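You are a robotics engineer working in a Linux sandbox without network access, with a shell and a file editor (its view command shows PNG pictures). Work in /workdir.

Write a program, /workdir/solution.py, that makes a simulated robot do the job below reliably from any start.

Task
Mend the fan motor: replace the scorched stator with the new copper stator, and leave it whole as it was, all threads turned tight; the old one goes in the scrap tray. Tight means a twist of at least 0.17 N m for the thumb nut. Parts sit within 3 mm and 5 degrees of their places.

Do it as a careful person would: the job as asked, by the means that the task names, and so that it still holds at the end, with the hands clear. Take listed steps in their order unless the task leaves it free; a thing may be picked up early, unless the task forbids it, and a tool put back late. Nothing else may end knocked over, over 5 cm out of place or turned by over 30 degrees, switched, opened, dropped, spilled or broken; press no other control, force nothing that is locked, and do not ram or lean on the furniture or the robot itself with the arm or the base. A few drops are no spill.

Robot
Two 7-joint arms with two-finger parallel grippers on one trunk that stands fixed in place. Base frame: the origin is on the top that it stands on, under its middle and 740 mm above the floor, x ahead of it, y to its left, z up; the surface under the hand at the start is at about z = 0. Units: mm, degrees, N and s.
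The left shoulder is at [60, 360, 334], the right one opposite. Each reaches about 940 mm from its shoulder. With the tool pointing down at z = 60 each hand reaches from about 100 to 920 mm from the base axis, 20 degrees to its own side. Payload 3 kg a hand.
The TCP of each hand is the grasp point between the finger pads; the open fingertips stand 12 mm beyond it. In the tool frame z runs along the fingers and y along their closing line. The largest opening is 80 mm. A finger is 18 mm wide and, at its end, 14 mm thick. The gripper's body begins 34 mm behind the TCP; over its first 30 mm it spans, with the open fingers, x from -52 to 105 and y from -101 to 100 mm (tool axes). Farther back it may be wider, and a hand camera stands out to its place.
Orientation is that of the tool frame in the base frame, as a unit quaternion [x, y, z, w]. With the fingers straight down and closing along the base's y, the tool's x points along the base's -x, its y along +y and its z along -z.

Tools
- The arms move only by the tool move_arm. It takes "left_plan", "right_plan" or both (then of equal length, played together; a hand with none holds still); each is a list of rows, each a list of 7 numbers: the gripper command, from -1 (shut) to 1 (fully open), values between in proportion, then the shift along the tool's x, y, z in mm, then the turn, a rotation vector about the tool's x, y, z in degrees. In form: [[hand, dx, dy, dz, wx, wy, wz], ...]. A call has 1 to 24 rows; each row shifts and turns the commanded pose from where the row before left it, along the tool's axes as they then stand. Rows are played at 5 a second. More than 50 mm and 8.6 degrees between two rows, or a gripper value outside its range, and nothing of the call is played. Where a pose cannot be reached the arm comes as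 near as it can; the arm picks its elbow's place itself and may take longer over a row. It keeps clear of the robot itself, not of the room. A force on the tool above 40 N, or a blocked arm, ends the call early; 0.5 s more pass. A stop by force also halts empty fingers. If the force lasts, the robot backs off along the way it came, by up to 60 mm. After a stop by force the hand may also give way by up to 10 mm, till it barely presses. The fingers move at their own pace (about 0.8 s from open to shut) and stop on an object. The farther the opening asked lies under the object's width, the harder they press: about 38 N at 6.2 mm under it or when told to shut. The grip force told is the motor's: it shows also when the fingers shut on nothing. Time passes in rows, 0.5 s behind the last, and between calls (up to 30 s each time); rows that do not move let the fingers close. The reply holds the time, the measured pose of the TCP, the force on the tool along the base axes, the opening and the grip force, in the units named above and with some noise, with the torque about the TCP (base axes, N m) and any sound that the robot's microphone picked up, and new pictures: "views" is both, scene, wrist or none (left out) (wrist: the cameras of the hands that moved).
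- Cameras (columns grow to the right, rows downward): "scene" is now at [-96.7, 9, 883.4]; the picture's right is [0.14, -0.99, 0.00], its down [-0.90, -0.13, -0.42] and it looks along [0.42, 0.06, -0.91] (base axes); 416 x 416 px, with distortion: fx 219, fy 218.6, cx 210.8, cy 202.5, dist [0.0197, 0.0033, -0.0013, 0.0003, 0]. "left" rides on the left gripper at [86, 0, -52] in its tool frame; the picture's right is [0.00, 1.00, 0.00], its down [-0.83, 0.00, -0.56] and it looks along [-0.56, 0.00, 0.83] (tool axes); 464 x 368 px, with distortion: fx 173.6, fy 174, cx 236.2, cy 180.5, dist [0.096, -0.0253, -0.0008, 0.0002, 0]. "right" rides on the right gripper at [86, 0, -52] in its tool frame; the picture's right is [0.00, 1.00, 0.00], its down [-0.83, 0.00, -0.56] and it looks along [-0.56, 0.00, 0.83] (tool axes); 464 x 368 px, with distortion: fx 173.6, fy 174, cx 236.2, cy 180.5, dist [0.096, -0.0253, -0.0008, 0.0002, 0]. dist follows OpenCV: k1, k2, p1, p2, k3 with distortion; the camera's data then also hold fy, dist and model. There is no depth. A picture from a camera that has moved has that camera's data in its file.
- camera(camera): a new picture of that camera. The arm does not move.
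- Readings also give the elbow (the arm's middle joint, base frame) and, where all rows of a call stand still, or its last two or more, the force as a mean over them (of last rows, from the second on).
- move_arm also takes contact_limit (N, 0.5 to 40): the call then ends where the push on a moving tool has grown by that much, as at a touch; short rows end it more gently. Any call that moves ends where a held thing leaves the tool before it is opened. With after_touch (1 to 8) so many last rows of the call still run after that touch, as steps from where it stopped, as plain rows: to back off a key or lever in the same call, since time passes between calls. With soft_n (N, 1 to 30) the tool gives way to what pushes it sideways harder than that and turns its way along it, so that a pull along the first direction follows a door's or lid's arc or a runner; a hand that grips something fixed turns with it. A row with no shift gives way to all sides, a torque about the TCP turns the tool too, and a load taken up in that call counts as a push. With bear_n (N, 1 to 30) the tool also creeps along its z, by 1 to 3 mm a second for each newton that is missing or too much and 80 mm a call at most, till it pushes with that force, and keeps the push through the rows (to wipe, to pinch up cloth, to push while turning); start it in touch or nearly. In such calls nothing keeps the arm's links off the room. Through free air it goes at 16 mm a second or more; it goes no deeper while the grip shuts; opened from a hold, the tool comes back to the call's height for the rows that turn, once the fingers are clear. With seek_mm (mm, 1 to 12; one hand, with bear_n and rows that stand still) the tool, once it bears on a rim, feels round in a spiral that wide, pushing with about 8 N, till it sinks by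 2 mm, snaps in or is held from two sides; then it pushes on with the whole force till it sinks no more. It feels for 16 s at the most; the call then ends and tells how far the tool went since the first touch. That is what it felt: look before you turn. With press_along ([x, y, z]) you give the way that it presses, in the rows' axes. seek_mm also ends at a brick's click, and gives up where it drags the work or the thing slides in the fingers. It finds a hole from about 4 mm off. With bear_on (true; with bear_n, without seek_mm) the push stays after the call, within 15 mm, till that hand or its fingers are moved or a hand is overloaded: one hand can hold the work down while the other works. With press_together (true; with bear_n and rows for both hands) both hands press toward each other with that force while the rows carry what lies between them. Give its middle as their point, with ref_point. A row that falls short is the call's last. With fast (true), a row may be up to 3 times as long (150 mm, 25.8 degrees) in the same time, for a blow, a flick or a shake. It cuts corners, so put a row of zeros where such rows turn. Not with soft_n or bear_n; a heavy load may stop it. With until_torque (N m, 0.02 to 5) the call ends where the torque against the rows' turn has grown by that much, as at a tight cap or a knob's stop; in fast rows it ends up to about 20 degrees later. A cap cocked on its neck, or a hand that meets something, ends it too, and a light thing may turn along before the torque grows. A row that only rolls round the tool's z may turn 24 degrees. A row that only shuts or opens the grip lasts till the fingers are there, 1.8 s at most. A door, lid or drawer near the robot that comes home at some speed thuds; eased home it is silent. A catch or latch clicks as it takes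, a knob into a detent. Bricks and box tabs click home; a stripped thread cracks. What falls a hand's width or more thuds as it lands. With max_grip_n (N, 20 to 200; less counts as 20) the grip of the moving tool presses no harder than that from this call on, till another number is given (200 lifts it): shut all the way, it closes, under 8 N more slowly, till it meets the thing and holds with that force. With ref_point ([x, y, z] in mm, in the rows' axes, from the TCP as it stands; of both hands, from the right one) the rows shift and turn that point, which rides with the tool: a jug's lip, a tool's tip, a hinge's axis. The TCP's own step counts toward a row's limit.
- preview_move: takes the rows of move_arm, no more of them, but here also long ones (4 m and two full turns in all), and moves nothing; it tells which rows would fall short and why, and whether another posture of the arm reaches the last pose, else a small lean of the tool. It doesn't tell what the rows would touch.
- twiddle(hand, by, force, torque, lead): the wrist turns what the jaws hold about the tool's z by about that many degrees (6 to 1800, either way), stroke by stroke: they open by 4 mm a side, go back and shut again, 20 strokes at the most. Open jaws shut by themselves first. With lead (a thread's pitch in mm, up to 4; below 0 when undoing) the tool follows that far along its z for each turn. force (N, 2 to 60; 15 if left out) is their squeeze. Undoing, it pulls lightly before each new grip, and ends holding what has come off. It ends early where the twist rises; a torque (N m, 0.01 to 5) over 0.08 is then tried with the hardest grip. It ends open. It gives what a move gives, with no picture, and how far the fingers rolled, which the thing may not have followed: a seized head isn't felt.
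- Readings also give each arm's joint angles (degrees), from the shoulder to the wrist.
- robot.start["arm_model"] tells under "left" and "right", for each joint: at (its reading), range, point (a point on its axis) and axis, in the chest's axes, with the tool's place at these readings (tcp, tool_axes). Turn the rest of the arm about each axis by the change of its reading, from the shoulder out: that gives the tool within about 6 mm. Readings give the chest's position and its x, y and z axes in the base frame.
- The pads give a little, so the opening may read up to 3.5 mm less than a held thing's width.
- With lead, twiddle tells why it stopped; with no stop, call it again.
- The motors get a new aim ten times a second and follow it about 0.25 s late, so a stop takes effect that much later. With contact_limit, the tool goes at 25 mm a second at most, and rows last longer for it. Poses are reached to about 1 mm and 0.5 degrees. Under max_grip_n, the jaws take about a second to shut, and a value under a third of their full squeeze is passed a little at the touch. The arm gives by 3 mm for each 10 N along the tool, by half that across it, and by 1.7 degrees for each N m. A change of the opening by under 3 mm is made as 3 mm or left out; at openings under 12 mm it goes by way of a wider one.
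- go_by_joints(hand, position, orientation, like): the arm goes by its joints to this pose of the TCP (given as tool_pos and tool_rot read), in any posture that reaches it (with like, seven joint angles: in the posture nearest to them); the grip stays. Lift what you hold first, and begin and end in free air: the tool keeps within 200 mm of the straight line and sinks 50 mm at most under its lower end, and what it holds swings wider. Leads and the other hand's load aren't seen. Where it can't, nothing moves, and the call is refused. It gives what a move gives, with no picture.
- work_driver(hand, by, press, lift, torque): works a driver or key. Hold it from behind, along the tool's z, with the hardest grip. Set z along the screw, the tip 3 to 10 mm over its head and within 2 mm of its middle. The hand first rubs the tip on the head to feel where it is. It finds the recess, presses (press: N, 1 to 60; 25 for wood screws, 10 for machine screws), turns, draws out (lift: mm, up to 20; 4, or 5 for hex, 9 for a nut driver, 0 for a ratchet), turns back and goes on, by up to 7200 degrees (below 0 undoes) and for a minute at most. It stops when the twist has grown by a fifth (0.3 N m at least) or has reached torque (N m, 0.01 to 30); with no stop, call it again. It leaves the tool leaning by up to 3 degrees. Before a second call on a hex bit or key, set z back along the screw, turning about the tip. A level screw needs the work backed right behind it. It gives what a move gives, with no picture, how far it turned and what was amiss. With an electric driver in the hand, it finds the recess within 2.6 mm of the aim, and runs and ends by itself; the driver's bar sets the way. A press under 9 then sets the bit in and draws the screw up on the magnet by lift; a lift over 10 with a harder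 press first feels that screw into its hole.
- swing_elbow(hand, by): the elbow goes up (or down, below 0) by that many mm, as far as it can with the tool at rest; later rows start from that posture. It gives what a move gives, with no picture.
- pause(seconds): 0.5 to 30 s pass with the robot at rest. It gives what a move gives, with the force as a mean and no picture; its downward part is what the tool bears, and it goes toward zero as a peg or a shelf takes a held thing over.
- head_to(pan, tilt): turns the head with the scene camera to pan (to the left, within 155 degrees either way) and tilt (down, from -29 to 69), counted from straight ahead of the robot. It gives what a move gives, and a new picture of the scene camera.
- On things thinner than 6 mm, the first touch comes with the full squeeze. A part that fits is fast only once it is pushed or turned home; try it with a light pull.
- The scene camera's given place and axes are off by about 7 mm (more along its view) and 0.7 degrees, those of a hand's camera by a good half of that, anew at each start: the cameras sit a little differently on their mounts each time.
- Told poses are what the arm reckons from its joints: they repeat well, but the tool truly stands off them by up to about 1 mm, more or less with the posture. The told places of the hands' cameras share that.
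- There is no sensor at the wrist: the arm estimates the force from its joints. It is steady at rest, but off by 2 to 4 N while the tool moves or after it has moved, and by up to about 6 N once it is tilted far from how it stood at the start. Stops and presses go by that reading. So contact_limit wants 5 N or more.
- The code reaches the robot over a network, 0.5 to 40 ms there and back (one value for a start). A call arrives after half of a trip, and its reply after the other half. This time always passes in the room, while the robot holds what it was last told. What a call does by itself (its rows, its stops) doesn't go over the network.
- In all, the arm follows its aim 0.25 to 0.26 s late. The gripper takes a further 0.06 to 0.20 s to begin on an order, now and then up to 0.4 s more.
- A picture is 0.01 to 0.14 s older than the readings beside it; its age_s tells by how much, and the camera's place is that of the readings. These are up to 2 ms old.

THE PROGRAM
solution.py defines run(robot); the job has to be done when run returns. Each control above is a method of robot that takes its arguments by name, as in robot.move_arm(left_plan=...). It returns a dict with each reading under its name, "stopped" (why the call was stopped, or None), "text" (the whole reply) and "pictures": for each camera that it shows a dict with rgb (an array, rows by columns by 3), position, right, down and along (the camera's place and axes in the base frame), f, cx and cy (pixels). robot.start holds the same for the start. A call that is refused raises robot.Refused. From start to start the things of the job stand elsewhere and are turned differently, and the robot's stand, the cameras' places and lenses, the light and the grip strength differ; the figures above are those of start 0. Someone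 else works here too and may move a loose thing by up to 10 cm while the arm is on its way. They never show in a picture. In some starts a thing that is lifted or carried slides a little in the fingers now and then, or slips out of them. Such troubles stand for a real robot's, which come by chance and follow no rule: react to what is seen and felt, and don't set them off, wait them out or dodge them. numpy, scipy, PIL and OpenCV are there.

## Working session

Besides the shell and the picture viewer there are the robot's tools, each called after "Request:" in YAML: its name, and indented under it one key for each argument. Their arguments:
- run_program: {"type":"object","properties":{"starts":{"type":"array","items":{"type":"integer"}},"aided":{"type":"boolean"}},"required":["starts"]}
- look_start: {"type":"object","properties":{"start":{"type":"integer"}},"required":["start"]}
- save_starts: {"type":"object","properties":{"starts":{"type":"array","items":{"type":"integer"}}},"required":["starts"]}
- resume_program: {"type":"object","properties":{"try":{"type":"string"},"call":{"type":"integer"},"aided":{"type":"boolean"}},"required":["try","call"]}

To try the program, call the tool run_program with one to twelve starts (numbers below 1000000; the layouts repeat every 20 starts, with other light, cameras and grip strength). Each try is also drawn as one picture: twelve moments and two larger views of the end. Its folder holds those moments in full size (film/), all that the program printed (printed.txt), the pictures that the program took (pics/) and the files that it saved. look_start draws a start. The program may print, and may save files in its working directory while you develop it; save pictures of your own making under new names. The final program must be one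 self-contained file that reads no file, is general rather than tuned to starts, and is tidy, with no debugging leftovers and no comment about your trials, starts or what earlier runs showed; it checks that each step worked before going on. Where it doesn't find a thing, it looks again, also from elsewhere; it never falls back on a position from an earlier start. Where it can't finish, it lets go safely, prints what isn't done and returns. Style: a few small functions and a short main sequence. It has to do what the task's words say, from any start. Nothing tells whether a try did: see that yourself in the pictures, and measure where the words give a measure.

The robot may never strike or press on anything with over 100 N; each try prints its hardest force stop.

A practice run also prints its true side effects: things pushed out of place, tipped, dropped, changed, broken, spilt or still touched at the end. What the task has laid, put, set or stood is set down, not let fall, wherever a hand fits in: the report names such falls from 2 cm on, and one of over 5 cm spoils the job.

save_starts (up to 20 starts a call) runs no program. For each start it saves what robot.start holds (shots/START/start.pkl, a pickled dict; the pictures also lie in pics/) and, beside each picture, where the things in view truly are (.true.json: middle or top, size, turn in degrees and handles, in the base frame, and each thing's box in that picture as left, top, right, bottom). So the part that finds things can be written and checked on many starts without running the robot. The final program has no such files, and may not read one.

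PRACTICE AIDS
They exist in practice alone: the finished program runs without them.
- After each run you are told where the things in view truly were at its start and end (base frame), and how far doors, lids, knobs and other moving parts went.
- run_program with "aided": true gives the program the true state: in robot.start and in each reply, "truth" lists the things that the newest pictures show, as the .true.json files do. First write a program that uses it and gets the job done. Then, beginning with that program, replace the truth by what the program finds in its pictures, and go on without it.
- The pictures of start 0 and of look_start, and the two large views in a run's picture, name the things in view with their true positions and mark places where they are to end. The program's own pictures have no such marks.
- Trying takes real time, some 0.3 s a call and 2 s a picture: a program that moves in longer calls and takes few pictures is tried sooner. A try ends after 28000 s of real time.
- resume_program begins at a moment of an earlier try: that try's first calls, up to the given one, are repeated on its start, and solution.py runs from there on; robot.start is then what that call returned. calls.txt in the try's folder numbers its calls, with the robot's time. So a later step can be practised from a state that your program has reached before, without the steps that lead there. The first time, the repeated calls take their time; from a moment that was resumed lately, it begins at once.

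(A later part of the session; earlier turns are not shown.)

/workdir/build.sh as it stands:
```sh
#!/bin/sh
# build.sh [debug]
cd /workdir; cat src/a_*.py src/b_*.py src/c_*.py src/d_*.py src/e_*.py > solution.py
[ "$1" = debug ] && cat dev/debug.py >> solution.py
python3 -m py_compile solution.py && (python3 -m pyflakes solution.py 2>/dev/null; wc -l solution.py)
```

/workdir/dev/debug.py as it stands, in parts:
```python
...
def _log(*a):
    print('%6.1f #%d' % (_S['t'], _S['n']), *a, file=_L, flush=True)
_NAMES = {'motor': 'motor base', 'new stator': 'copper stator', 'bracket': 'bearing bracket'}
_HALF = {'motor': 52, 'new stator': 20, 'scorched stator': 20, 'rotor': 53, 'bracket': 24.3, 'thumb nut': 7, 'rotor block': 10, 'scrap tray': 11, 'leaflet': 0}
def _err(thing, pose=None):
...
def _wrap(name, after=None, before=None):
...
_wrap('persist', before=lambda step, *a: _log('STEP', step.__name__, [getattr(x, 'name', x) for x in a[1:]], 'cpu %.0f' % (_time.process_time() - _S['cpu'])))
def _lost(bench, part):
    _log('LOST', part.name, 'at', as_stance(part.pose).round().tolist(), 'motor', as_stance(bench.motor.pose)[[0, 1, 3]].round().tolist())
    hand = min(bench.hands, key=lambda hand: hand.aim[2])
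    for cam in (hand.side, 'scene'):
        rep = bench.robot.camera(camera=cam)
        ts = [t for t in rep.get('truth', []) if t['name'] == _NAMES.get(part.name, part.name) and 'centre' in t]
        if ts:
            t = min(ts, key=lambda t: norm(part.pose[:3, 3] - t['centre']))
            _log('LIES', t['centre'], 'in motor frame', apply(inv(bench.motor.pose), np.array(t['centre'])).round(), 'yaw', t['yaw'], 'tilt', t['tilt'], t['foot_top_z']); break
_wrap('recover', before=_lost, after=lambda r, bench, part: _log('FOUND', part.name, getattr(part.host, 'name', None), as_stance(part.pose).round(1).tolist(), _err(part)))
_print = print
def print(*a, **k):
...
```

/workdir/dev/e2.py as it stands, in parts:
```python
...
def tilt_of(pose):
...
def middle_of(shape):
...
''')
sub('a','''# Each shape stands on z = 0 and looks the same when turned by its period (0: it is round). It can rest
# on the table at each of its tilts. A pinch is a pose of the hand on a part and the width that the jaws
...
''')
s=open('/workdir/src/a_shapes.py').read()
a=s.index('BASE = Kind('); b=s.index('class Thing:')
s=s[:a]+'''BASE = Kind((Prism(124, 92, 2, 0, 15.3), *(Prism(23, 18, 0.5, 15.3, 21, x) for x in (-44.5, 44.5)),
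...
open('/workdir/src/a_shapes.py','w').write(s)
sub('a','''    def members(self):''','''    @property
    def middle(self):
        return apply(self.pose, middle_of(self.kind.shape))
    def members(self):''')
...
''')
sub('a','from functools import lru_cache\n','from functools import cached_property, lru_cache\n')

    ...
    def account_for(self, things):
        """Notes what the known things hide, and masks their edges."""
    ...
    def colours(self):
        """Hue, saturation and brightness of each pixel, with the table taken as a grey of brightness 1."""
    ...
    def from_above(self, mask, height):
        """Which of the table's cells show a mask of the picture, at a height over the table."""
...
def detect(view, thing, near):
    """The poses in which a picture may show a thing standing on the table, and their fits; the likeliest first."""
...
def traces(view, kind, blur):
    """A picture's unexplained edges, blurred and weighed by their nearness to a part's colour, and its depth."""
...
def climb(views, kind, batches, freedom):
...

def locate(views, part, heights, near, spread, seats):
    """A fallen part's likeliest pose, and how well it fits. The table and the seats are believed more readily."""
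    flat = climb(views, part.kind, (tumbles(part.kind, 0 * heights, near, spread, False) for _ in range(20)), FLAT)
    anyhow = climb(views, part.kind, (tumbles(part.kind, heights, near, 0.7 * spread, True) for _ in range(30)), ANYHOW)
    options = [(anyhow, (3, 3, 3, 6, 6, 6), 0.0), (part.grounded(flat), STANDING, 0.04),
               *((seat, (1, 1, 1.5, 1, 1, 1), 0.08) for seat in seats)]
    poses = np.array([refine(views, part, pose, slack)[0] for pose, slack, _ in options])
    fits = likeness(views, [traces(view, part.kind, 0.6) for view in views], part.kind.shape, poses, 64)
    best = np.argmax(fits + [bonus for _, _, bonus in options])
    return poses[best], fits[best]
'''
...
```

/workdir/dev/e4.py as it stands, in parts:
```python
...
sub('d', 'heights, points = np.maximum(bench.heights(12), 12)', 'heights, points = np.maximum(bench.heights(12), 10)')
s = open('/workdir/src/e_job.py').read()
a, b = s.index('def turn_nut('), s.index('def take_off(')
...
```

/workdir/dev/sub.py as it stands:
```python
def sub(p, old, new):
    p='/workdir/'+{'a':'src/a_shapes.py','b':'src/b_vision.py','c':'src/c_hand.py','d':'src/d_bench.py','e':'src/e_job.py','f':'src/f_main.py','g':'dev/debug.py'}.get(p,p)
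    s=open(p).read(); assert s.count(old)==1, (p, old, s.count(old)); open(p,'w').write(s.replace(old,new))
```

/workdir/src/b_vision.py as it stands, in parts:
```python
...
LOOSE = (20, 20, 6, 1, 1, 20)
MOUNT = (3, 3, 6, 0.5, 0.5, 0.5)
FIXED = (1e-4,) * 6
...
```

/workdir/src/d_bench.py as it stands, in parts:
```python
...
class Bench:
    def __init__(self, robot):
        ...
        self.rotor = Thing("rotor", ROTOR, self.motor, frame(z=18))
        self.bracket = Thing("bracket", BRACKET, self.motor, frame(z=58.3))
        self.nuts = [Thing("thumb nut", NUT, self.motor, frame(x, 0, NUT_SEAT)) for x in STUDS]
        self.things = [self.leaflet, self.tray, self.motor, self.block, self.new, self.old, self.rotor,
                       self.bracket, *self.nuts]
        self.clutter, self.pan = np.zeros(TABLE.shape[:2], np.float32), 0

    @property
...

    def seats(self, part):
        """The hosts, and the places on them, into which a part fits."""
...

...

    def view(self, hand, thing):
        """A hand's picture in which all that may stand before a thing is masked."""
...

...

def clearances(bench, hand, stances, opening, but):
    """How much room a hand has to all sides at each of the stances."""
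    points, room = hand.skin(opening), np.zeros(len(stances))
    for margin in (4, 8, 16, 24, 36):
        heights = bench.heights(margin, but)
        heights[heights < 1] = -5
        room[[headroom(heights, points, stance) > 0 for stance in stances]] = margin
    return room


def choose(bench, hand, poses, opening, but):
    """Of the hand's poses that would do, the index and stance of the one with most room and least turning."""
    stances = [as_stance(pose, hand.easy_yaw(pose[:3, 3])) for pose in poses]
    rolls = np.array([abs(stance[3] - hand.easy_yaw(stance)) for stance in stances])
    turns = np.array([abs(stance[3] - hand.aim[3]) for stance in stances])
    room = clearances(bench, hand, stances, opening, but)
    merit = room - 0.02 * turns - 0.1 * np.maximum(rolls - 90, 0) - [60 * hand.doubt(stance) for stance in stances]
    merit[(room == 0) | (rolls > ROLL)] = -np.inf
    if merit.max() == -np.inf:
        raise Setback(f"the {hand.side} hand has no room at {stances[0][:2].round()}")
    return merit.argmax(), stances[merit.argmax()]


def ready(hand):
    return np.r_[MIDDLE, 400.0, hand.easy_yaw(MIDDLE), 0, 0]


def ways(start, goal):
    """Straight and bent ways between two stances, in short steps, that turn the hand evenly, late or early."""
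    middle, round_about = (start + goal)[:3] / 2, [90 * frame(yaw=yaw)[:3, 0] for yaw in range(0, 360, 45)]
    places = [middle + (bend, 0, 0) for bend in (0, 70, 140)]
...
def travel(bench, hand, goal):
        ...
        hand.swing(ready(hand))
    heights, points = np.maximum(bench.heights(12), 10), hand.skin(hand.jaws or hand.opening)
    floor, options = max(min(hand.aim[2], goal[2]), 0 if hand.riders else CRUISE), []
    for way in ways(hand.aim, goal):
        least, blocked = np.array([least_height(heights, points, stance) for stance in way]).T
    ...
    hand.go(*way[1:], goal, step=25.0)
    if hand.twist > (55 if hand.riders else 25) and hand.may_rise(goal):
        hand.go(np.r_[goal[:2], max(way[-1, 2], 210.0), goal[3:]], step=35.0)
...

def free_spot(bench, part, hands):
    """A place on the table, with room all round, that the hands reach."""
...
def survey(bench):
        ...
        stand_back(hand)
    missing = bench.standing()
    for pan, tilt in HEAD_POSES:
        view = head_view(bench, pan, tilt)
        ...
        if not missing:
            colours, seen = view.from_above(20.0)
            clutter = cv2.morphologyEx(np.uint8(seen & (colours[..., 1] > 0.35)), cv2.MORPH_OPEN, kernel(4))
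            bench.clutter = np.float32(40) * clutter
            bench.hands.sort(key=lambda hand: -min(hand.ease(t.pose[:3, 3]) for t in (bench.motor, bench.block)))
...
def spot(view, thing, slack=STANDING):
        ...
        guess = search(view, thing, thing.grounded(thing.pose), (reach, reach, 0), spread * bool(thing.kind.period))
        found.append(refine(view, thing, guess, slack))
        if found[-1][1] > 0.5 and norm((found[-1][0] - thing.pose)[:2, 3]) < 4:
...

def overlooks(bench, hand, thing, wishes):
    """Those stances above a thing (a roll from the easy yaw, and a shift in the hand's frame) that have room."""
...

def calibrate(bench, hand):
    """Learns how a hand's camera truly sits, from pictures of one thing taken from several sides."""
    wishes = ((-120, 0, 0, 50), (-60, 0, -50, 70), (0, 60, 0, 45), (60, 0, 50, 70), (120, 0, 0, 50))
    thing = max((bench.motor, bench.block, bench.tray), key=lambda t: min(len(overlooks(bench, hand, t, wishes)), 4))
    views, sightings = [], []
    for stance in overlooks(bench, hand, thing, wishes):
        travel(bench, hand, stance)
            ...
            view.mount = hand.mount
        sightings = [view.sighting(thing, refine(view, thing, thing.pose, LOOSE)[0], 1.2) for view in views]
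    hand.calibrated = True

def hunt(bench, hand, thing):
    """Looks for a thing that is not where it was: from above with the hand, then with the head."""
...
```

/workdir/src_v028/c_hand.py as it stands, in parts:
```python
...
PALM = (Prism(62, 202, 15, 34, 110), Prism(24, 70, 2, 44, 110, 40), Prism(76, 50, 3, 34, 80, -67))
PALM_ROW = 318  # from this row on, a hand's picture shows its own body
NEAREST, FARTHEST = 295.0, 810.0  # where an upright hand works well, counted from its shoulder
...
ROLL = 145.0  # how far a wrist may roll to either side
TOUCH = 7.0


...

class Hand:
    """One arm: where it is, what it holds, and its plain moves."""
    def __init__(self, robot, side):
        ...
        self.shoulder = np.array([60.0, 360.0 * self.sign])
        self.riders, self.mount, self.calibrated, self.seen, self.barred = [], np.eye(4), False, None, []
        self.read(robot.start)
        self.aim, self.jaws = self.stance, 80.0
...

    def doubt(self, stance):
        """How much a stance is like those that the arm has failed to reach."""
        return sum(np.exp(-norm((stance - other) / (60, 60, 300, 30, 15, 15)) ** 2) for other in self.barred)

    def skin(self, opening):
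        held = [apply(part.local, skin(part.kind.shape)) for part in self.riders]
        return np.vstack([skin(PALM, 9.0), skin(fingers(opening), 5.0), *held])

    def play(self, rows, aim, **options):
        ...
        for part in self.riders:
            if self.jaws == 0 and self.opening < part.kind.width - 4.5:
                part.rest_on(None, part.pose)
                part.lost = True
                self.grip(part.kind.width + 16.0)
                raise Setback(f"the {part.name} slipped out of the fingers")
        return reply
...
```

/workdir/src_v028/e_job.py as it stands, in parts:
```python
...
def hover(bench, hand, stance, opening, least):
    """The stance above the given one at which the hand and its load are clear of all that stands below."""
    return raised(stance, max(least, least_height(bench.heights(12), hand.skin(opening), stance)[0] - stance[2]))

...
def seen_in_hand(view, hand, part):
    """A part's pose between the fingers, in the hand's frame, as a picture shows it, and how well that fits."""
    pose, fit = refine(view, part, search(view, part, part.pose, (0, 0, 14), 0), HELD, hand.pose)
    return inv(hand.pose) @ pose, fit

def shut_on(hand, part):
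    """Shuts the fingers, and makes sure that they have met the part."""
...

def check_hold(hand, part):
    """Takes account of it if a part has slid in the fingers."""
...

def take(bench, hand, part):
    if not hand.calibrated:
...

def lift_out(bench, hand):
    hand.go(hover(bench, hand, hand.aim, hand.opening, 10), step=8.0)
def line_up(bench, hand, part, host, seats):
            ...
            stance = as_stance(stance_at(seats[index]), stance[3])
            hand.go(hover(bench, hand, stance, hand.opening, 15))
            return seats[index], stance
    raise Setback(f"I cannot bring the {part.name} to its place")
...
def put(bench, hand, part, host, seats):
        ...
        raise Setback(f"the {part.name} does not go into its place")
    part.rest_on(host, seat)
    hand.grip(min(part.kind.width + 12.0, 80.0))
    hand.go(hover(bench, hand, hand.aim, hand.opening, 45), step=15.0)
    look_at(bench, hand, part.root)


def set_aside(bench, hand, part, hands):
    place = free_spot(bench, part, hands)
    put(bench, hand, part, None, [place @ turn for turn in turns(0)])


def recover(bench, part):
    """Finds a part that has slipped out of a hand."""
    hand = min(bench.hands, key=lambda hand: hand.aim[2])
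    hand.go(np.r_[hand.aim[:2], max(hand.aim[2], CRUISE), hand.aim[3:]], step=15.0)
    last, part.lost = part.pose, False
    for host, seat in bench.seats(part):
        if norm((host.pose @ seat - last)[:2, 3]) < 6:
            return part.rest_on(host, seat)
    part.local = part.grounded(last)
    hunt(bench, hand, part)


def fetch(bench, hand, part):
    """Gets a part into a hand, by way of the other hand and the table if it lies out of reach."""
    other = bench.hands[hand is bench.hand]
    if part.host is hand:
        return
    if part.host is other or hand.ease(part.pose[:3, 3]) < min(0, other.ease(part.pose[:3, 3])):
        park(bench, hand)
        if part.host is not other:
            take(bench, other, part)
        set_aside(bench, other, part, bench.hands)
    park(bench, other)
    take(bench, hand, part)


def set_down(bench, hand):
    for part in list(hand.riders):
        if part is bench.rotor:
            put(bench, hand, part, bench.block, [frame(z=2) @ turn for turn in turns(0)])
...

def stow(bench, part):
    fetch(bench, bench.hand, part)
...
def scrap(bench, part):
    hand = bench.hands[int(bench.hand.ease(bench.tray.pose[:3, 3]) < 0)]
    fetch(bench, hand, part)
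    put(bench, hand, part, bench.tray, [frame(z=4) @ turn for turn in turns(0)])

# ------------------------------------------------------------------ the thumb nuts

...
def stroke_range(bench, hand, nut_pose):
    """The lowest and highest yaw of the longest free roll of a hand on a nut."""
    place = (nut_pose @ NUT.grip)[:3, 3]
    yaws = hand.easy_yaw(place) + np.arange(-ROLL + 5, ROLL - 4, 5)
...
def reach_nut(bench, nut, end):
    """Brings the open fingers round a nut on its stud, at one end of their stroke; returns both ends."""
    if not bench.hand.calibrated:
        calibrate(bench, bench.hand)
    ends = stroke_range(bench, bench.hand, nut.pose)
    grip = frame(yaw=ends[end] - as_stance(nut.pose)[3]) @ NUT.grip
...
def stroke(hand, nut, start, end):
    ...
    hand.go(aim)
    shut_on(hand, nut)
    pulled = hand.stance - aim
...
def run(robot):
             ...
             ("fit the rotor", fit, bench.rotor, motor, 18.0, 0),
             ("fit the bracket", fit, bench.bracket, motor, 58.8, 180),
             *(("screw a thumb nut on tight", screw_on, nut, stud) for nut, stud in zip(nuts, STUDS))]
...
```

```bash
cd /workdir && cat > dev/e3.py <<'E'
from sub import sub
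def between(p, a, b, new):
    p='/workdir/src/'+{'a':'a_shapes','b':'b_vision','c':'c_hand','d':'d_bench','e':'e_job'}[p]+'.py'
    s=open(p).read(); i=s.index(a); j=s.index(b,i) if b else len(s); open(p,'w').write(s[:i]+new+s[j:])
between('a','# Each shape stands on z = 0','class Thing:','''# Each shape stands on z = 0 and looks the same when turned by its period (0: it is round). A grip is a pose
# of the hand on it and the width that the jaws then read; pinches are further grips for when it has fallen.
# Rolled about its x it can rest at each of its tilts, and settles there if let go within its sway of them.
Kind = namedtuple("Kind", "shape colour period grip pinches tilts sway", defaults=(None, (), (0,), 0))
Grip = namedtuple("Grip", "pose width")
STUDS = (-48.0, 48.0)
NUT_SEAT, NUT_FREE = 94.2, 100.8  # the height of a thumb nut when it is tight, and when it leaves the thread
BASE = Kind((Prism(124, 92, 2, 0, 15.3), *(Prism(23, 18, 0.5, 15.3, 21, x) for x in (-44.5, 44.5)),
             Prism(66.8, 66.8, 1, 15.3, 40), Prism(57.6, 57.6, 0.5, 35, 40, sort="hole"),
             disc(47.5, 15.3, 35, sort="hole"), disc(20, 15.3, 24), disc(9, 15.3, 24, sort="hole"),
             *(disc(10.3, 21, 88, x) for x in STUDS), *(disc(6, 88, 104, x) for x in STUDS)),
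            "blue", 180, Grip(frame(z=108), 26))
STATOR = Kind((disc(47, 0, 39.5, sort="blunt"), Prism(56, 56, 5.6, 9.2, 31.7)), "copper", 90,
              Grip(frame(-10, 0, 27), 56), tuple(Grip(frame(z=z), 56) for z in (20, 27)), (0, 90), 15)
SCORCHED = STATOR._replace(colour="black")
ROTOR = Kind((disc(7.5, 0, 19), disc(30.4, 19, 39.7), disc(13.5, 39.7, 59), disc(44, 50, 51.5), disc(7.5, 59, 106)),
             "grey", 0, Grip(frame(z=86), 8), tuple(Grip(frame(z=z), 8) for z in (74, 86, 96)), (0, 78))
COLLAR = Kind((disc(17.5, 0, 10.5), disc(8.8, 0, 10.5, sort="hole")), "brass", 0,
              Grip(frame(z=13.5), 17.5), (Grip(frame(z=7), 17.5),), (0, 90), 24)
BRACKET = Kind((*(Prism(8, 19, 0.5, 0, 30, x) for x in (-29, 29)), Prism(120, 40, 8.3, 30, 36), disc(26, 36, 48.5),
                disc(10, 30, 48.5, sort="hole"), *(disc(7.6, 30, 36, x, sort="hole") for x in STUDS)), "grey", 180,
               Grip(frame(z=35.5), 40),
               (Grip(frame(z=46, yaw=90), 26), *(Grip(frame(x, 0, 12, yaw=90), 8) for x in (-29, 29))), (0, 90, 180), 6)
NUT = Kind((disc(16, 0, 5.2), disc(23.6, 5.2, 14.2), disc(6.5, 0, 14.2, sort="hole")), "brass", 0,
           Grip(frame(z=16), 23), (Grip(frame(z=9.7), 23),), (0, 54, 90, 180), 21)
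BLOCK = Kind((Prism(70.2, 70.2, 3.5, 0, 20), disc(9.4, 2, 20, sort="hole")), "tan", 90, Grip(frame(z=18), 70))
TRAY = Kind((Prism(115, 115, 3, 0, 22), Prism(109, 109, 1, 4, 22, sort="hole")), "red", 90, Grip(frame(0, 56, 20), 3))
LEAFLET = Kind((Prism(420, 304, 1, -1, 0),), "cream", 360, tilts=(60.5,))


''')
sub('a','''    @property
    def pose(self):''','''    def lose(self):
        """Notes that this thing, and what rode on it, has to be looked for."""
        for member in self.members():
            member.rest_on(None, member.pose)
            member.lost = True

    @property
    def pose(self):''')
between('b','def locate(',None,'''def locate(views, part, heights, near, spread, seats):
    """A fallen part's likeliest host and pose, and how well that fits. Table and seats are believed more readily."""
    flat = climb(views, part.kind, (tumbles(part.kind, 0 * heights, near, spread, False) for _ in range(20)), FLAT)
    anyhow = climb(views, part.kind, (tumbles(part.kind, heights, near, 0.7 * spread, True) for _ in range(30)), ANYHOW)
    poses = [refine(views, part, anyhow, (3, 3, 3, 6, 6, 6))[0], refine(views, part, part.grounded(flat))[0],
             *(refine(views, part, host.pose @ seat, SEATED)[0] for host, seat in seats)]
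    fits = likeness(views, [traces(view, part.kind, 0.6) for view in views], part.kind.shape, np.array(poses), 64)
    best = np.argmax(fits + [0, 0.04, *(0.08 for _ in seats)])
    return (*(seats[best - 2] if best > 1 else (None, poses[best])), fits[best])
''')
sub('b','MOUNT = (3','SEATED = (0.5, 0.5, 0.5, 0.5, 0.5, 0.5)\nMOUNT = (3')

# ---- hand
sub('c','PALM_ROW = 318','WRIST = (disc(100, 110, 165), disc(240, 165, 260))\nPALM_ROW = 318')
sub('c','''TOUCH = 7.0
''','''LEAN = 62.0  # and how far a hand may lean
TOUCH = 7.0
''')
sub('c','''class Hand:''','''def leans(stances):
    return np.abs(np.array(stances)[..., 4:]).max() > 12


def ground_gap(pose, opening):
    """How far a hand can sink till its fingers touch the table or its body comes close to it."""
    return min(skin(shape, 9.0).dot(pose[2, :3]).min() + pose[2, 3] - margin
               for shape, margin in ((fingers(opening), 0), (PALM + WRIST, 5)))


class Hand:''')
sub('c','''        self.riders, self.mount, self.calibrated, self.seen, self.barred = [], np.eye(4), False, None, []
''','''        self.mount, self.calibrated, self.barred = np.eye(4), False, []
        self.riders, self.hold, self.seen = [], None, None
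''')
sub('c','''    def skin(self, opening):
        held = [apply(part.local, skin(part.kind.shape)) for part in self.riders]
        return np.vstack([skin(PALM, 9.0), skin(fingers(opening), 5.0), *held])
''','''    def reaches(self, stance):
        """Whether the arm can turn to a stance's yaw, and then lean into it from above."""
        poses = [frame(*stance) @ TURN_OVER for stance in (self.aim, np.r_[stance[:2], self.aim[2], stance[3], 0, 0],
                                                          raised(stance, 60), stance)]
        plan = [[self.jaws / 40 - 1, *as_step(inv(before) @ after).tolist()] for before, after in zip(poses, poses[1:])]
        return "fall short" not in self.robot.preview_move(**{self.side + "_plan": plan})["text"]

    def skin(self, opening, stances):
        """Points all over the hand and its load; also over its wrist, if it leans in any of the stances."""
        held = [apply(part.local, skin(part.kind.shape)) for part in self.riders]
        return np.vstack([skin(PALM + WRIST * int(leans(stances)), 9.0), skin(fingers(opening), 5.0), *held])
''')
sub('c','''self.opening < part.kind.width - 4.5:
                part.rest_on(None, part.pose)
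                part.lost = True
                self.grip(part.kind.width + 16.0)
''','''self.opening < self.hold.width - 4.5:
                part.lose()
                self.grip(min(self.hold.width + 16.0, 80.0))
''')

# ---- bench
sub('d','''        self.bracket = Thing("bracket"''','''        self.collar = Thing("collar", COLLAR, self.rotor, frame(z=59))
        self.bracket = Thing("bracket"''')
sub('d','''        self.things = [self.leaflet, self.tray, self.motor, self.block, self.new, self.old, self.rotor,
                       self.bracket, *self.nuts]
        self.clutter, self.pan = np.zeros(TABLE.shape[:2], np.float32), 0
''','''        self.parts = [self.new, self.old, self.rotor, self.collar, self.bracket, *self.nuts]
        self.things = [self.leaflet, self.tray, self.motor, self.block, *self.parts]
        self.clutter, self.pan, self.pushed = np.zeros(TABLE.shape[:2], np.float32), 0, {}
''')
between('d','    def seats(self, part):','    def view(self, hand, thing):','''    def other(self, hand):
        return self.hands[hand is self.hand]

    def hand_for(self, place):
        return self.hands[int(self.hand.ease(place) < min(0, self.hands[1].ease(place)))]

    def seats(self, part):
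        """The hosts, and the places on them, into which a part fits."""
        return {ROTOR.shape: [(self.motor, frame(z=18)), (self.block, frame(z=2))],
                COLLAR.shape: [(self.rotor, frame(z=z)) for z in range(59, 102, 3)],
                STATOR.shape: [(self.motor, frame(z=27))], BRACKET.shape: [(self.motor, frame(z=58.5))],
                NUT.shape: [(self.motor, frame(x, 0, z)) for x in STUDS for z in np.linspace(NUT_SEAT, NUT_FREE, 4)],
                }.get(part.kind.shape, [])

    def standing(self, but=None):
        return [thing for thing in self.things if not (thing.host or thing.lost or thing is but)]

    def heights(self, margin=0, but=None):
        """How high things and the robot's own body reach over the table's cells, each widened by a margin."""
        groups = [(np.maximum(relief([thing.skin() for thing in self.standing(but) if thing is not self.motor]),
                              self.clutter), margin),
                  (relief([self.motor.skin()]) * (but is not self.motor), 0.6 * margin),
                  (relief([apply(frame(yaw=self.pan), skin(MAST)), skin(SHOULDERS)]), max(margin - 12, 0))]
        return np.max([cv2.dilate(heights, kernel(width)) for heights, width in groups], axis=0)

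''')
between('d','def clearances(','def ready(','''def clearances(bench, hand, stances, opening, but):
    """How much room a hand has to all sides at each of the stances."""
    points, room = hand.skin(opening, stances), np.zeros(len(stances))
    for margin in (1, 4, 8, 16, 24, 36):
        heights = bench.heights(margin, but)
        heights[heights < 1] = -5
        room[[headroom(heights, points, stance) > 0 for stance in stances]] = margin
    return room


def choose(bench, hand, poses, opening, but, costs=0):
    """Of the hand's poses that would do, the index and stance of the one with most room and least turning."""
    stances = np.array([as_stance(pose, hand.easy_yaw(pose[:3, 3])) for pose in poses])
    rolls = np.array([abs(stance[3] - hand.easy_yaw(stance)) for stance in stances])
    room = clearances(bench, hand, stances, opening, but)
    merit = room - costs - 0.02 * np.abs(stances[:, 3] - hand.aim[3]) - 0.1 * np.maximum(rolls - 90, 0)
    merit[(room == 0) | (rolls > ROLL)] = -np.inf
    for _ in range(12 * np.isfinite(merit).any()):
        best = np.argmax(merit - 60 * hand.doubt(stances))
        if not leans(stances[best]) or hand.reaches(stances[best]):
            return best, stances[best]
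        hand.barred.append(stances[best])
    raise Setback(f"the {hand.side} hand has no room at {stances[0, :2].round()}")


''')
sub('c','''    def doubt(self, stance):
        """How much a stance is like those that the arm has failed to reach."""
        return sum(np.exp(-norm((stance - other) / (60, 60, 300, 30, 15, 15)) ** 2) for other in self.barred)
''','''    def doubt(self, stances):
        """How much stances are like those that the arm has failed to reach."""
        return sum(np.exp(-norm((stances - other) / (60, 60, 300, 30, 15, 15), axis=-1) ** 2) for other in self.barred)
''')
sub('d','''def ways(start, goal):''','''def ways(start, goal, slant):''')
sub('d','frame(yaw=yaw)[:3, 0] for yaw in range(0, 360, 45)]','frame(yaw=slant + yaw)[:3, 0] for yaw in range(0, 360, 45)]')
sub('d','hand.skin(hand.jaws or hand.opening)','hand.skin(hand.jaws or hand.opening, [hand.aim, goal])')
sub('d','ways(hand.aim, goal):','ways(hand.aim, goal, as_stance(bench.motor.pose)[3]):')
sub('d','and hand.may_rise(goal):','and hand.may_rise(goal) and not leans(goal):')
between('d','def free_spot(','# -----','''def free_spot(bench, radius, hands):
    """A place on the table, with room all round, that the hands reach."""
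    heights = bench.heights()
    low, high = (CELL * cv2.distanceTransform(np.uint8(heights < top), cv2.DIST_L2, 5) for top in (1, 45))
    ease = np.min([hand.ease(TABLE) for hand in hands], axis=0)
    merit = (3 * np.minimum(low - radius, 40) + 1.5 * np.minimum(high, 120)
             + np.minimum(6 * ease, np.minimum(ease / 2 + 20, 70))
             - 0.25 * norm(TABLE[..., :2] - bench.motor.pose[:2, 3], axis=-1))
    merit[(TABLE[..., 0] < 90) | (TABLE[..., 0] > 500)] = -np.inf
    return frame(*TABLE[np.unravel_index(merit.argmax(), merit.shape)])


''')
sub('d','''            colours, seen = view.from_above(20.0)
            clutter = cv2.morphologyEx(np.uint8(seen & (colours[..., 1] > 0.35)), cv2.MORPH_OPEN, kernel(4))
''','''            clutter = cv2.morphologyEx(view.from_above(view.colours[..., 1] > 0.35, 20.0), cv2.MORPH_OPEN, kernel(4))
''')
sub('d','''    missing = bench.standing()
    for pan''','''    missing = bench.standing()
    for pan''')
sub('d','found.append(refine(view, thing, guess, slack))','found.append(refine([view], thing, guess, slack))')
sub('d','refine(view, thing, thing.pose, LOOSE)','refine([view], thing, thing.pose, LOOSE)')
between('d','def overlooks(','def calibrate(','''def overlooks(bench, hand, middle, wishes):
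    """Those stances above a place (a roll from the easy yaw, and a shift in the hand's frame) that have room."""
    place = np.r_[middle[:2], max(middle[2] + 55, 90.0)]
    stances = [as_stance(frame(*place, hand.easy_yaw(place) + roll) @ frame(*shift), hand.easy_yaw(place))
               for roll, *shift in wishes]
    room = clearances(bench, hand, stances, hand.opening, None)
    return [stance for stance, margin in zip(stances, room)
            if margin >= 8 and hand.ease(stance) > -30 and (stance[2] <= CRUISE + 10 or hand.may_rise(stance))]


def vantages(bench, hand, place, count):
    """Stances from which a hand's camera sees a place: the first from right above, the others from all round."""
    stances = overlooks(bench, hand, place, list(product(range(-120, 121, 30), (-20, 50), (-60, 0, 60), (60,))))
    eyes, chosen = np.array([(frame(*stance) @ frame(-86))[:2, 3] - place[:2] for stance in stances]), []
    for _ in range(min(count, len(stances))):
        apart = np.min([norm(eyes - eyes[k], axis=1) for k in chosen], axis=0) if chosen else 0
        chosen.append(np.argmax(apart - 0.7 * norm(eyes, axis=1) - 200 * hand.doubt(np.array(stances))))
    return sorted((stances[k] for k in chosen), key=lambda stance: stance[3])


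''')
sub('d','len(overlooks(bench, hand, t, wishes)), 4))','len(overlooks(bench, hand, t.middle, wishes)), 4))')
sub('d','''    thing = max((bench.motor, bench.block, bench.tray), key=lambda t: min(''','''    thing = max((bench.motor, bench.block, bench.tray),
                key=lambda t: min(''')
sub('d','in overlooks(bench, hand, thing, wishes):','in overlooks(bench, hand, thing.middle + (0, 0, 17), wishes):')
sub('d','t.middle, wishes)','t.middle + (0, 0, 17), wishes)')
between('d','def hunt(',None,'''def employ(bench, hand):
    """Gets a hand ready for work, and the other one out of its way."""
    park(bench, bench.other(hand))
    if not hand.calibrated:
        calibrate(bench, hand)
    return hand


def hunt(bench, hand, thing):
    """Looks for a big thing that is not where it was: from above with the hand, then with the head."""
    near = thing.pose[:2, 3]
    for stance in vantages(bench, hand, np.r_[near, 90.0], 3):
        travel(bench, hand, stance)
        if pick_out(bench, bench.view(hand, thing), thing, near):
            return
    park(bench, hand)
    found = any(pick_out(bench, head_view(bench, *pose), thing, near) for pose in HEAD_POSES)
    face_away(bench)
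    if not found:
        raise Setback(f"I do not find the {thing.name}")


def pick_out(bench, view, thing, near):
    for other in bench.standing(thing):
        view.hide_thing(other, 0)
    found = [pose for pose, fit in detect(view, thing, near) if fit > SEEN + 0.1]
    if found:
        thing.local = found[0]
    return bool(found)


def look_at(bench, hand, thing):
    """Looks at a thing from where the hand is; tells whether it is still about where it was taken to be."""
    before = thing.pose
    if not spot(bench.view(hand, thing), thing):
        hand.feel(raised(hand.aim, 20), step=5.0)
        if thing in bench.parts:
            thing.lose()
            raise Setback(f"the {thing.name} is not where it was")
        hunt(bench, hand, thing)
        return False
    change = as_step(inv(before) @ thing.pose)
    return norm(change[:3]) < 6 and norm(change[3:]) < 5


def look_round(bench, place):
    """Pictures of a place from several sides, with all that is known accounted for."""
    hand, views = employ(bench, bench.hand_for(place)), []
    for stance in vantages(bench, hand, place, 4):
        travel(bench, hand, stance)
        views.append(hand.view())
        views[-1].account_for(bench.standing())
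    return views


def find(bench, part):
    """Looks for a lost part, first about its last place and then all over the table, and closely where it may be."""
    last, sure = part.middle, SEEN if part.kind.colour == "grey" else 0.5
    places = sorted(product((110, 280, 450), range(-340, 341, 170), (20,)), key=lambda place: norm(last - place))
    for place in (last, *np.array(places, float)):
        views, fit = [], 0.0
        for spread in (70, 25):
            if not views or norm((part.middle - place)[:2]) > 30:
                views += look_round(bench, part.middle if views else place)
            if len(views) > 1:
                near = (part.middle if fit else place)[:2]
                host, local, fit = locate(views, part, cv2.erode(bench.heights(), np.ones((2, 2))), near, spread,
                                          bench.seats(part))
                part.local = host.pose @ local if host else local
            if fit < sure - 0.08:
                break
        if fit > sure:
            part.lost = False
            return part.rest_on(host, local)
    part.local = frame(*last)
    raise Setback(f"I do not find the {part.name}")
''')

# ---- job
sub('e','hand.skin(opening), stance)[0]','hand.skin(opening, stance), stance)[0]')
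sub('e','''    return raised(stance, max(least, least_height(bench.heights(12), hand.skin(opening, stance), stance)[0] - stance[2]))
''','''    clear = least_height(bench.heights(12), hand.skin(opening, stance), stance)[0]
    return raised(stance, max(least, clear - stance[2]))
''')
sub('e','refine(view, part, search','refine([view], part, search')
between('e','def shut_on(','def check_hold(','''def shut_on(hand, part, grip):
    """Shuts the fingers, and makes sure that they have met the part."""
    opening, hand.hold = hand.jaws, grip
    hand.grip(0, max_grip_n=200)
    if abs(hand.opening - grip.width) > 3.5:
        hand.grip(opening)
        part.lose()
        raise Setback(f"the fingers did not close on the {part.name}")


def take_hold(hand, part):
    """Notes that the shut fingers hold a part, which they have squared up, and how it looks there."""
    local = inv(hand.hold.pose)
    local[::2, 3] = (inv(hand.pose) @ part.pose)[::2, 3]
    part.rest_on(hand, local)
    hand.seen = seen_in_hand(hand.view(), hand, part)[0]


''')
between('e','def take(bench','def lift_out(','''def usual_grips(bench, part):
    period = 180 if part.host is bench.motor and part.kind.period else part.kind.period
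    return [turn @ part.kind.grip.pose for turn in turns(period)], min(part.kind.grip.width + 22.0, 80.0)


def take(bench, hand, part):
    approach(bench, employ(bench, hand), part, *usual_grips(bench, part), part.root)
    shut_on(hand, part, part.kind.grip)
    take_hold(hand, part)
    lift_out(bench, hand)


''')
sub('e','''            hand.go(hover(bench, hand, stance, hand.opening, 15))
            return seats''','''            hand.go(np.r_[stance[:2], hand.aim[2], stance[3:]])
            return seats''')
between('e','    part.rest_on(host, seat)\n    hand.grip(min(part.kind.width','def stow(','''    part.rest_on(host, seat)
    hand.grip(min(hand.hold.width + 12.0, 80.0))
    hand.go(hover(bench, hand, hand.aim, hand.opening, 45), step=15.0)
    if hand.hold is part.kind.grip:
        look_at(bench, hand, part.root)
    else:
        part.lose()


def best_rest(part, local, width):
    """The most upright pose in which a hand that holds a part like this can put it on the table, if any."""
    for tilt in sorted(range(-180, 181, 3), key=abs):
        pitch = wrap(tilt - np.degrees(np.arctan2(local[0, 2], local[2, 2])))
        if abs(pitch) < LEAN and np.abs(np.subtract(part.kind.tilts, abs(tilt))).min() <= part.kind.sway:
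            rest = frame(pitch=pitch) @ local
            rest = part.grounded(frame(*-apply(rest, middle_of(part.kind.shape))) @ rest)
            gap = ground_gap(rest @ inv(local), width)
            if gap >= -0.15 * part.kind.sway:
                return frame(z=max(-gap, 0)) @ rest
    return None


def set_aside(bench, hand, part, hands):
    rest = best_rest(part, part.local, hand.hold.width)
    if rest is None:
        raise Setback(f"I cannot put the {part.name} down as I hold it")
    place = free_spot(bench, part.radius + 40 * (hand.hold is not part.kind.grip), hands)
    put(bench, hand, part, None, [place @ turn @ rest for turn in turns(0)])


def fetch(bench, hand, part):
    """Gets a part into a hand, by way of the other hand and the table if it lies out of reach."""
    other = bench.other(hand)
    if part.host is not hand:
        if hand.ease(part.middle) < min(0, other.ease(part.middle)):
            take(bench, other, part)
            set_aside(bench, other, part, bench.hands)
        take(bench, hand, part)


def set_down(bench, hand):
    for part in list(hand.riders):
        if hand.hold is ROTOR.grip and not bench.block.riders:
            put(bench, hand, part, bench.block, [frame(z=2) @ turn for turn in turns(0)])
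        else:
            set_aside(bench, hand, part, [hand])


# ------------------------------------------------------------------ when a part has fallen

def odd_grips(part):
    """All grips on a part as it lies: each with the hand's pose, and a cost for how upright it can then be put down."""
    points = apply(inv(part.pose), part.skin())
    for pinch, lean, shift in product(part.kind.pinches, range(0, 360, 5), ((0, 0), (0, 6), (-5, 5), (5, 5))):
        grip = Grip(pinch.pose @ frame(pitch=lean) @ frame(shift[0], 0, shift[1]), pinch.width)
        poses = [pose for pose in part.pose @ np.array(turns(part.kind.period)) @ grip.pose
                 if tilt_of(pose) < LEAN and abs(pose[2, 1]) < 0.65 and ground_gap(pose, grip.width + 14) > 1]
        hand = PALM + fingers(grip.width + 6) + fingers(grip.width + 14)
        if poses and not any(inside(prism, apply(inv(grip.pose), points), 2.0).any() for prism in hand):
            rest = best_rest(part, inv(grip.pose), grip.width)
            for pose in poses * (rest is not None):
                leaning = max(tilt_of(pose), tilt_of(rest @ grip.pose))
                yield grip, pose, tilt_of(rest) + 0.2 * leaning + 0.3 * norm(shift) + 30 * abs(pose[2, 1])


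def turn_up(bench, part):
    """Picks a part up as it lies, and puts it down in a free place, upright or nearer to it."""
    hand, options = employ(bench, bench.hand_for(part.middle)), sorted(odd_grips(part), key=lambda option: option[2])
    widths, choices = {grip.width for grip, _, _ in options}, []
    for width in widths:
        grips, poses, costs = zip(*(option for option in options if option[0].width == width))
        with suppress(Setback):
            index, stance = choose(bench, hand, poses, width + 14, part, np.array(costs))
            choices.append((costs[index], grips[index], stance))
    if not choices:
        part.lose()
        raise Setback(f"I cannot get at the {part.name}")
    _, grip, stance = min(choices, key=lambda choice: choice[0])
    before = as_stance(frame(*stance) @ frame(z=25), stance[3])
    hand.grip(grip.width + 14.0)
    travel(bench, hand, hover(bench, hand, before, hand.opening, 10))
    hand.go(before, step=10.0)
    if hand.feel(stance, step=3.0):
        hand.barred.append(stance)
        hand.go(before, step=10.0)
        part.lose()
        raise Setback(f"something is in the way at the {part.name}")
    hand.go(stance)
    shut_on(hand, part, grip)
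    take_hold(hand, part)
    lift_out(bench, hand)
    set_aside(bench, hand, part, [hand])


def astray(bench, part):
    """Whether a part lies neither in a seat nor upright on the table with room for the usual grip."""
    if part.host:
        return False
    hand, (grips, opening) = bench.hand_for(part.middle), usual_grips(bench, part)
    return (tilt_of(part.pose) > 5 or part.pose[2, 3] > 2.5
            or clearances(bench, hand, [as_stance(part.pose @ grip) for grip in grips], opening, part).max() < 4)


def check_pushed(bench, place):
    """Looks whether a fall has pushed the big things near it."""
    for thing in (bench.motor, bench.block, bench.tray):
        if norm((thing.middle - place)[:2]) < thing.radius + 100 and not thing.lost:
            hand, before = employ(bench, bench.hand_for(thing.middle)), thing.pose
            for stance in vantages(bench, hand, np.r_[thing.middle[:2], place[2]], 1):
                travel(bench, hand, stance)
                look_at(bench, hand, thing)
            change = as_stance(inv(before) @ thing.pose)
            if thing is not bench.motor and (norm(change[:2]) > 25 or abs(wrap(change[3], 90)) > 15):
                bench.pushed.setdefault(thing, before)


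def recover(bench):
    """Sets down what the hands hold, finds what is lost, stands it up, and puts back what it has pushed away."""
    for hand in bench.hands:
        set_down(bench, hand)
    for thing in bench.things:
        if thing.lost:
            check_pushed(bench, thing.middle)
    for _ in range(TRIES):
        for thing in bench.things:
            if thing.lost:
                find(bench, thing)
        fallen = [part for part in bench.parts if astray(bench, part)]
        if not fallen:
            break
        turn_up(bench, max(fallen, key=lambda part: part.middle[2]))
    else:
        raise Setback(f"the {fallen[0].name} does not stand up")
    for thing in [thing for thing in bench.pushed if not thing.riders]:
        hand, home = bench.hand_for(thing.middle), bench.pushed.pop(thing)
        take(bench, hand, thing)
        put(bench, hand, thing, None, [home @ turn for turn in turns(90)])


def persist(step, bench, *arguments):
    """Tries a step again after a setback."""
    for tries in range(TRIES):
        try:
            if tries:
                recover(bench)
            return step(bench, *arguments)
        except Setback as setback:
            if tries == TRIES - 1:
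                raise
            print(f"Trying again: {setback}.")


# ------------------------------------------------------------------ the steps with the loose parts

''')
sub('e','''    hand = bench.hands[int(bench.hand.ease(bench.tray.pose[:3, 3]) < 0)]
''','''    hand = bench.hand_for(bench.tray.middle)
''')
sub('e','''# ------------------------------------------------------------------ the thumb nuts''','''def fit_collar(bench):
    """Slides the collar on to the rotor's shaft, if it has come off."""
    if bench.collar.host is not bench.rotor:
        fit(bench, bench.collar, bench.motor, 85.0, 180)
    bench.collar.rest_on(bench.rotor, frame(z=59))


# ------------------------------------------------------------------ the thumb nuts''')
s=open('/workdir/src/e_job.py').read()
s=s.replace('NUT.grip','NUT.grip.pose').replace('shut_on(hand, nut)','shut_on(hand, nut, NUT.grip)')
s=s.replace('''    if not bench.hand.calibrated:
        calibrate(bench, bench.hand)
    ends = stroke_range(bench, bench.hand, nut.pose)''','''    ends = stroke_range(bench, employ(bench, bench.hand), nut.pose)''')
s=s.replace('''             ("fit the bracket"''','''             ("fit the collar", fit_collar),
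             ("fit the bracket"''')
open('/workdir/src/e_job.py','w').write(s)
sub('a','from functools','from contextlib import suppress\nfrom functools')
E
cd dev && python3 e3.py && cd .. && ./build.sh debug
```

```text
1541 solution.py
```

```bash
cd /workdir && cat >> dev/sub.py <<'E'
def between(p, a, b, new):
    p='/workdir/'+{'a':'src/a_shapes.py','b':'src/b_vision.py','c':'src/c_hand.py','d':'src/d_bench.py','e':'src/e_job.py','f':'src/f_main.py','g':'dev/debug.py'}.get(p,p)
    s=open(p).read(); i=s.index(a); j=s.index(b,i) if b else len(s); open(p,'w').write(s[:i]+new+s[j:])
E
cat > dev/e4.py <<'E'
from sub import *
sub('e','''            hand.go(np.r_[stance[:2], hand.aim[2], stance[3:]])
            return seats''','''            hand.go(np.r_[stance[:2], hand.aim[2], stance[3:]], hover(bench, hand, stance, hand.opening, 15), step=12.0)
            return seats''')
between('d','def overlooks(','def calibrate(','''def overlooks(bench, hand, place, wishes):
    """Those stances above a place (a roll from the easy yaw, and a shift in the hand's frame) that have room."""
    stances = [as_stance(frame(*place, hand.easy_yaw(place) + roll) @ frame(*shift), hand.easy_yaw(place))
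               for roll, *shift in wishes]
    room = clearances(bench, hand, stances, hand.opening, None)
    return [stance for stance, margin in zip(stances, room)
            if margin >= 8 and hand.ease(stance) > -30 and (stance[2] <= CRUISE + 10 or hand.may_rise(stance))]


def vantages(bench, hand, place, count):
    """Stances from which a hand's camera sees a place: one from right above, the others from all round."""
    wishes, chosen = list(product(range(-120, 121, 30), (-20, 50), (-60, 0, 60), (0,))), []
    stances = (overlooks(bench, hand, np.r_[place[:2], max(place[2] + 85, CRUISE)], wishes)
               or overlooks(bench, hand, np.r_[place[:2], CRUISE], wishes))
    eyes = np.array([(frame(*stance) @ frame(-86))[:2, 3] - place[:2] for stance in stances])
    for _ in range(min(count, len(stances))):
        apart = np.min([norm(eyes - eyes[k], axis=1) for k in chosen], axis=0) if chosen else 0
        chosen.append(np.argmax(apart - 0.7 * norm(eyes, axis=1) - 200 * hand.doubt(np.array(stances))))
    return sorted((stances[k] for k in set(chosen)), key=lambda stance: stance[3])


''')
between('d','    thing = max((bench.motor, bench.block, bench.tray),','        travel(bench, hand, stance)','''    rounds = {thing: overlooks(bench, hand, np.r_[thing.middle[:2], max(thing.skin()[:, 2].max(), 90.0)], wishes)
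              for thing in (bench.motor, bench.block, bench.tray)}
    thing, views, sightings = max(rounds, key=lambda thing: min(len(rounds[thing]), 4)), [], []
    for stance in rounds[thing]:
''')
sub('d','norm((part.middle - place)[:2]) > 30','norm(part.middle - place) > 30')
sub('c','''                self.grip(min(self.hold.width + 16.0, 80.0))
''','''                self.grip(min(self.hold.width + 16.0, 80.0))
                self.go(raised(self.aim, 35), step=12.0)
''')
sub('e','''    for thing in bench.things:
        if thing.lost:
            check_pushed(bench, thing.middle)
''','''    for thing in [thing for thing in bench.things if thing.lost][:1]:
        check_pushed(bench, thing.middle)
''')
sub('e','''    hand.go(before, step=10.0)
    if hand.feel(stance, step=3.0):
        hand.barred.append(stance)
        hand.go(before, step=10.0)
''','''    if hand.feel(before, step=4.0) or hand.feel(stance, step=3.0):
        hand.barred.append(stance)
        hand.feel(as_stance(hand.pose @ frame(z=25), stance[3]), step=4.0)
''')
sub('g',"_HALF = {'motor': 52,","_HALF = {'collar': 5, 'motor': 52,")
sub('g',"_NAMES = {","_NAMES = {'collar': 'thrust collar', ")
between('g','def _lost(','_print = print','''def _lost(bench, part):
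    _log('LOST', part.name, 'at', (inv(bench.motor.pose) @ part.pose)[:3, 3].round().tolist())
def _found(r, bench, part):
    _log('FOUND', part.name, getattr(part.host, 'name', None), apply(inv(bench.motor.pose), part.middle).round().tolist(), 'tilt %.0f' % tilt_of(part.pose), 'fit %.2f' % _S.get('fit', 0), _err(part))
_wrap('find', before=_lost, after=_found)
def _located(r, views, part, heights, near, spread, seats):
    _S['fit'] = r[2]; pose = r[0].pose @ r[1] if r[0] else r[1]
    _log('locate', part.name, len(views), spread, getattr(r[0], 'name', None), as_stance(pose).round(1).tolist(), 'fit %.2f' % r[2], _err(part, pose))
_wrap('locate', after=_located)
_wrap('shut_on', lambda r, hand, part, grip: grip is not part.kind.grip and _log('ODD', part.name, grip.width, hand.stance.round().tolist(), 'o', hand.opening, 'rest %.0f' % tilt_of(best_rest(part, inv(grip.pose), grip.width))))
''')
E
cd dev && python3 e4.py && cd .. && cat > dev/x30.py <<'E'

# ---- practice only: opens the fingers now and then during a carry, to try the recovery
import random
_rnd = random.Random(); _D = dict(left=None, count=0, hand=None)
def _armed(r, hand, part):
    _D['left'], _D['hand'] = None, hand
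    if hand.hold is part.kind.grip and _D['count'] < MOST and _rnd.random() < ODDS.get(part.name, 0) and part not in _D:
        _D['left'] = _rnd.uniform(*FAR); _D[part] = 1
_wrap('take_hold', _armed)
class _Dropper:
    def __init__(s, r): s._r = r; s.start = r.start; s.Refused = r.Refused
    def __getattr__(s, name): return getattr(s._r, name)
    def move_arm(s, **kw):
        hand = _D['hand']; key = hand and hand.side + '_plan'
        if _D['left'] is None or not hand.riders or key not in kw or len(kw) > 1: return s._r.move_arm(**kw)
        plan = kw[key]
        for k, row in enumerate(plan):
            _D['left'] -= norm(row[1:4])
            if _D['left'] < 0:
                _D['left'] = None; _D['count'] += 1; g = min(hand.hold.width + 14, 80) / 40 - 1
                _log('INJECT', hand.riders[0].name)
                first = plan[:k] + [[g] + r[1:] for r in plan[k:k + 3]]
                s._r.move_arm(**{key: first}); s._r.move_arm(**{key: [[g] + [0] * 6]})
                s._r.move_arm(**{key: [[-1] + [0] * 6]})
                return s._r.move_arm(**{key: plan[k + 3:] or [[-1] + [0] * 6]})
        return s._r.move_arm(**kw)
_job = _run
def _run(robot):
    _rnd.seed(int(abs(robot.start['left_tool_pos'][0]) * 977 + abs(robot.start['right_joint angles'][0]) * 131) + SALT)
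    _job(_Dropper(robot))
E
cat > dev/inject.sh <<'E'
#!/bin/sh
# inject.sh SALT MOST 'ODDS' 'FAR'
cd /workdir; ./build.sh debug; printf 'SALT = %s\nMOST = %s\nODDS = %s\nFAR = %s\n' "$1" "$2" "$3" "${4:-(20, 260)}" >> solution.py; cat dev/x30.py >> solution.py; python3 -m py_compile solution.py
E
chmod +x dev/inject.sh; sed -i 's/PRINT\\|LOST\\|LIES\\|FOUND/PRINT\\|LOST\\|ODD\\|INJECT\\|FOUND/' dev/sum.sh; dev/inject.sh 1 3 "{'thumb nut':0.3,'bracket':0.5,'rotor':0.5,'scorched stator':0.4,'new stator':0.4}"
```

```text
1541 solution.py
```

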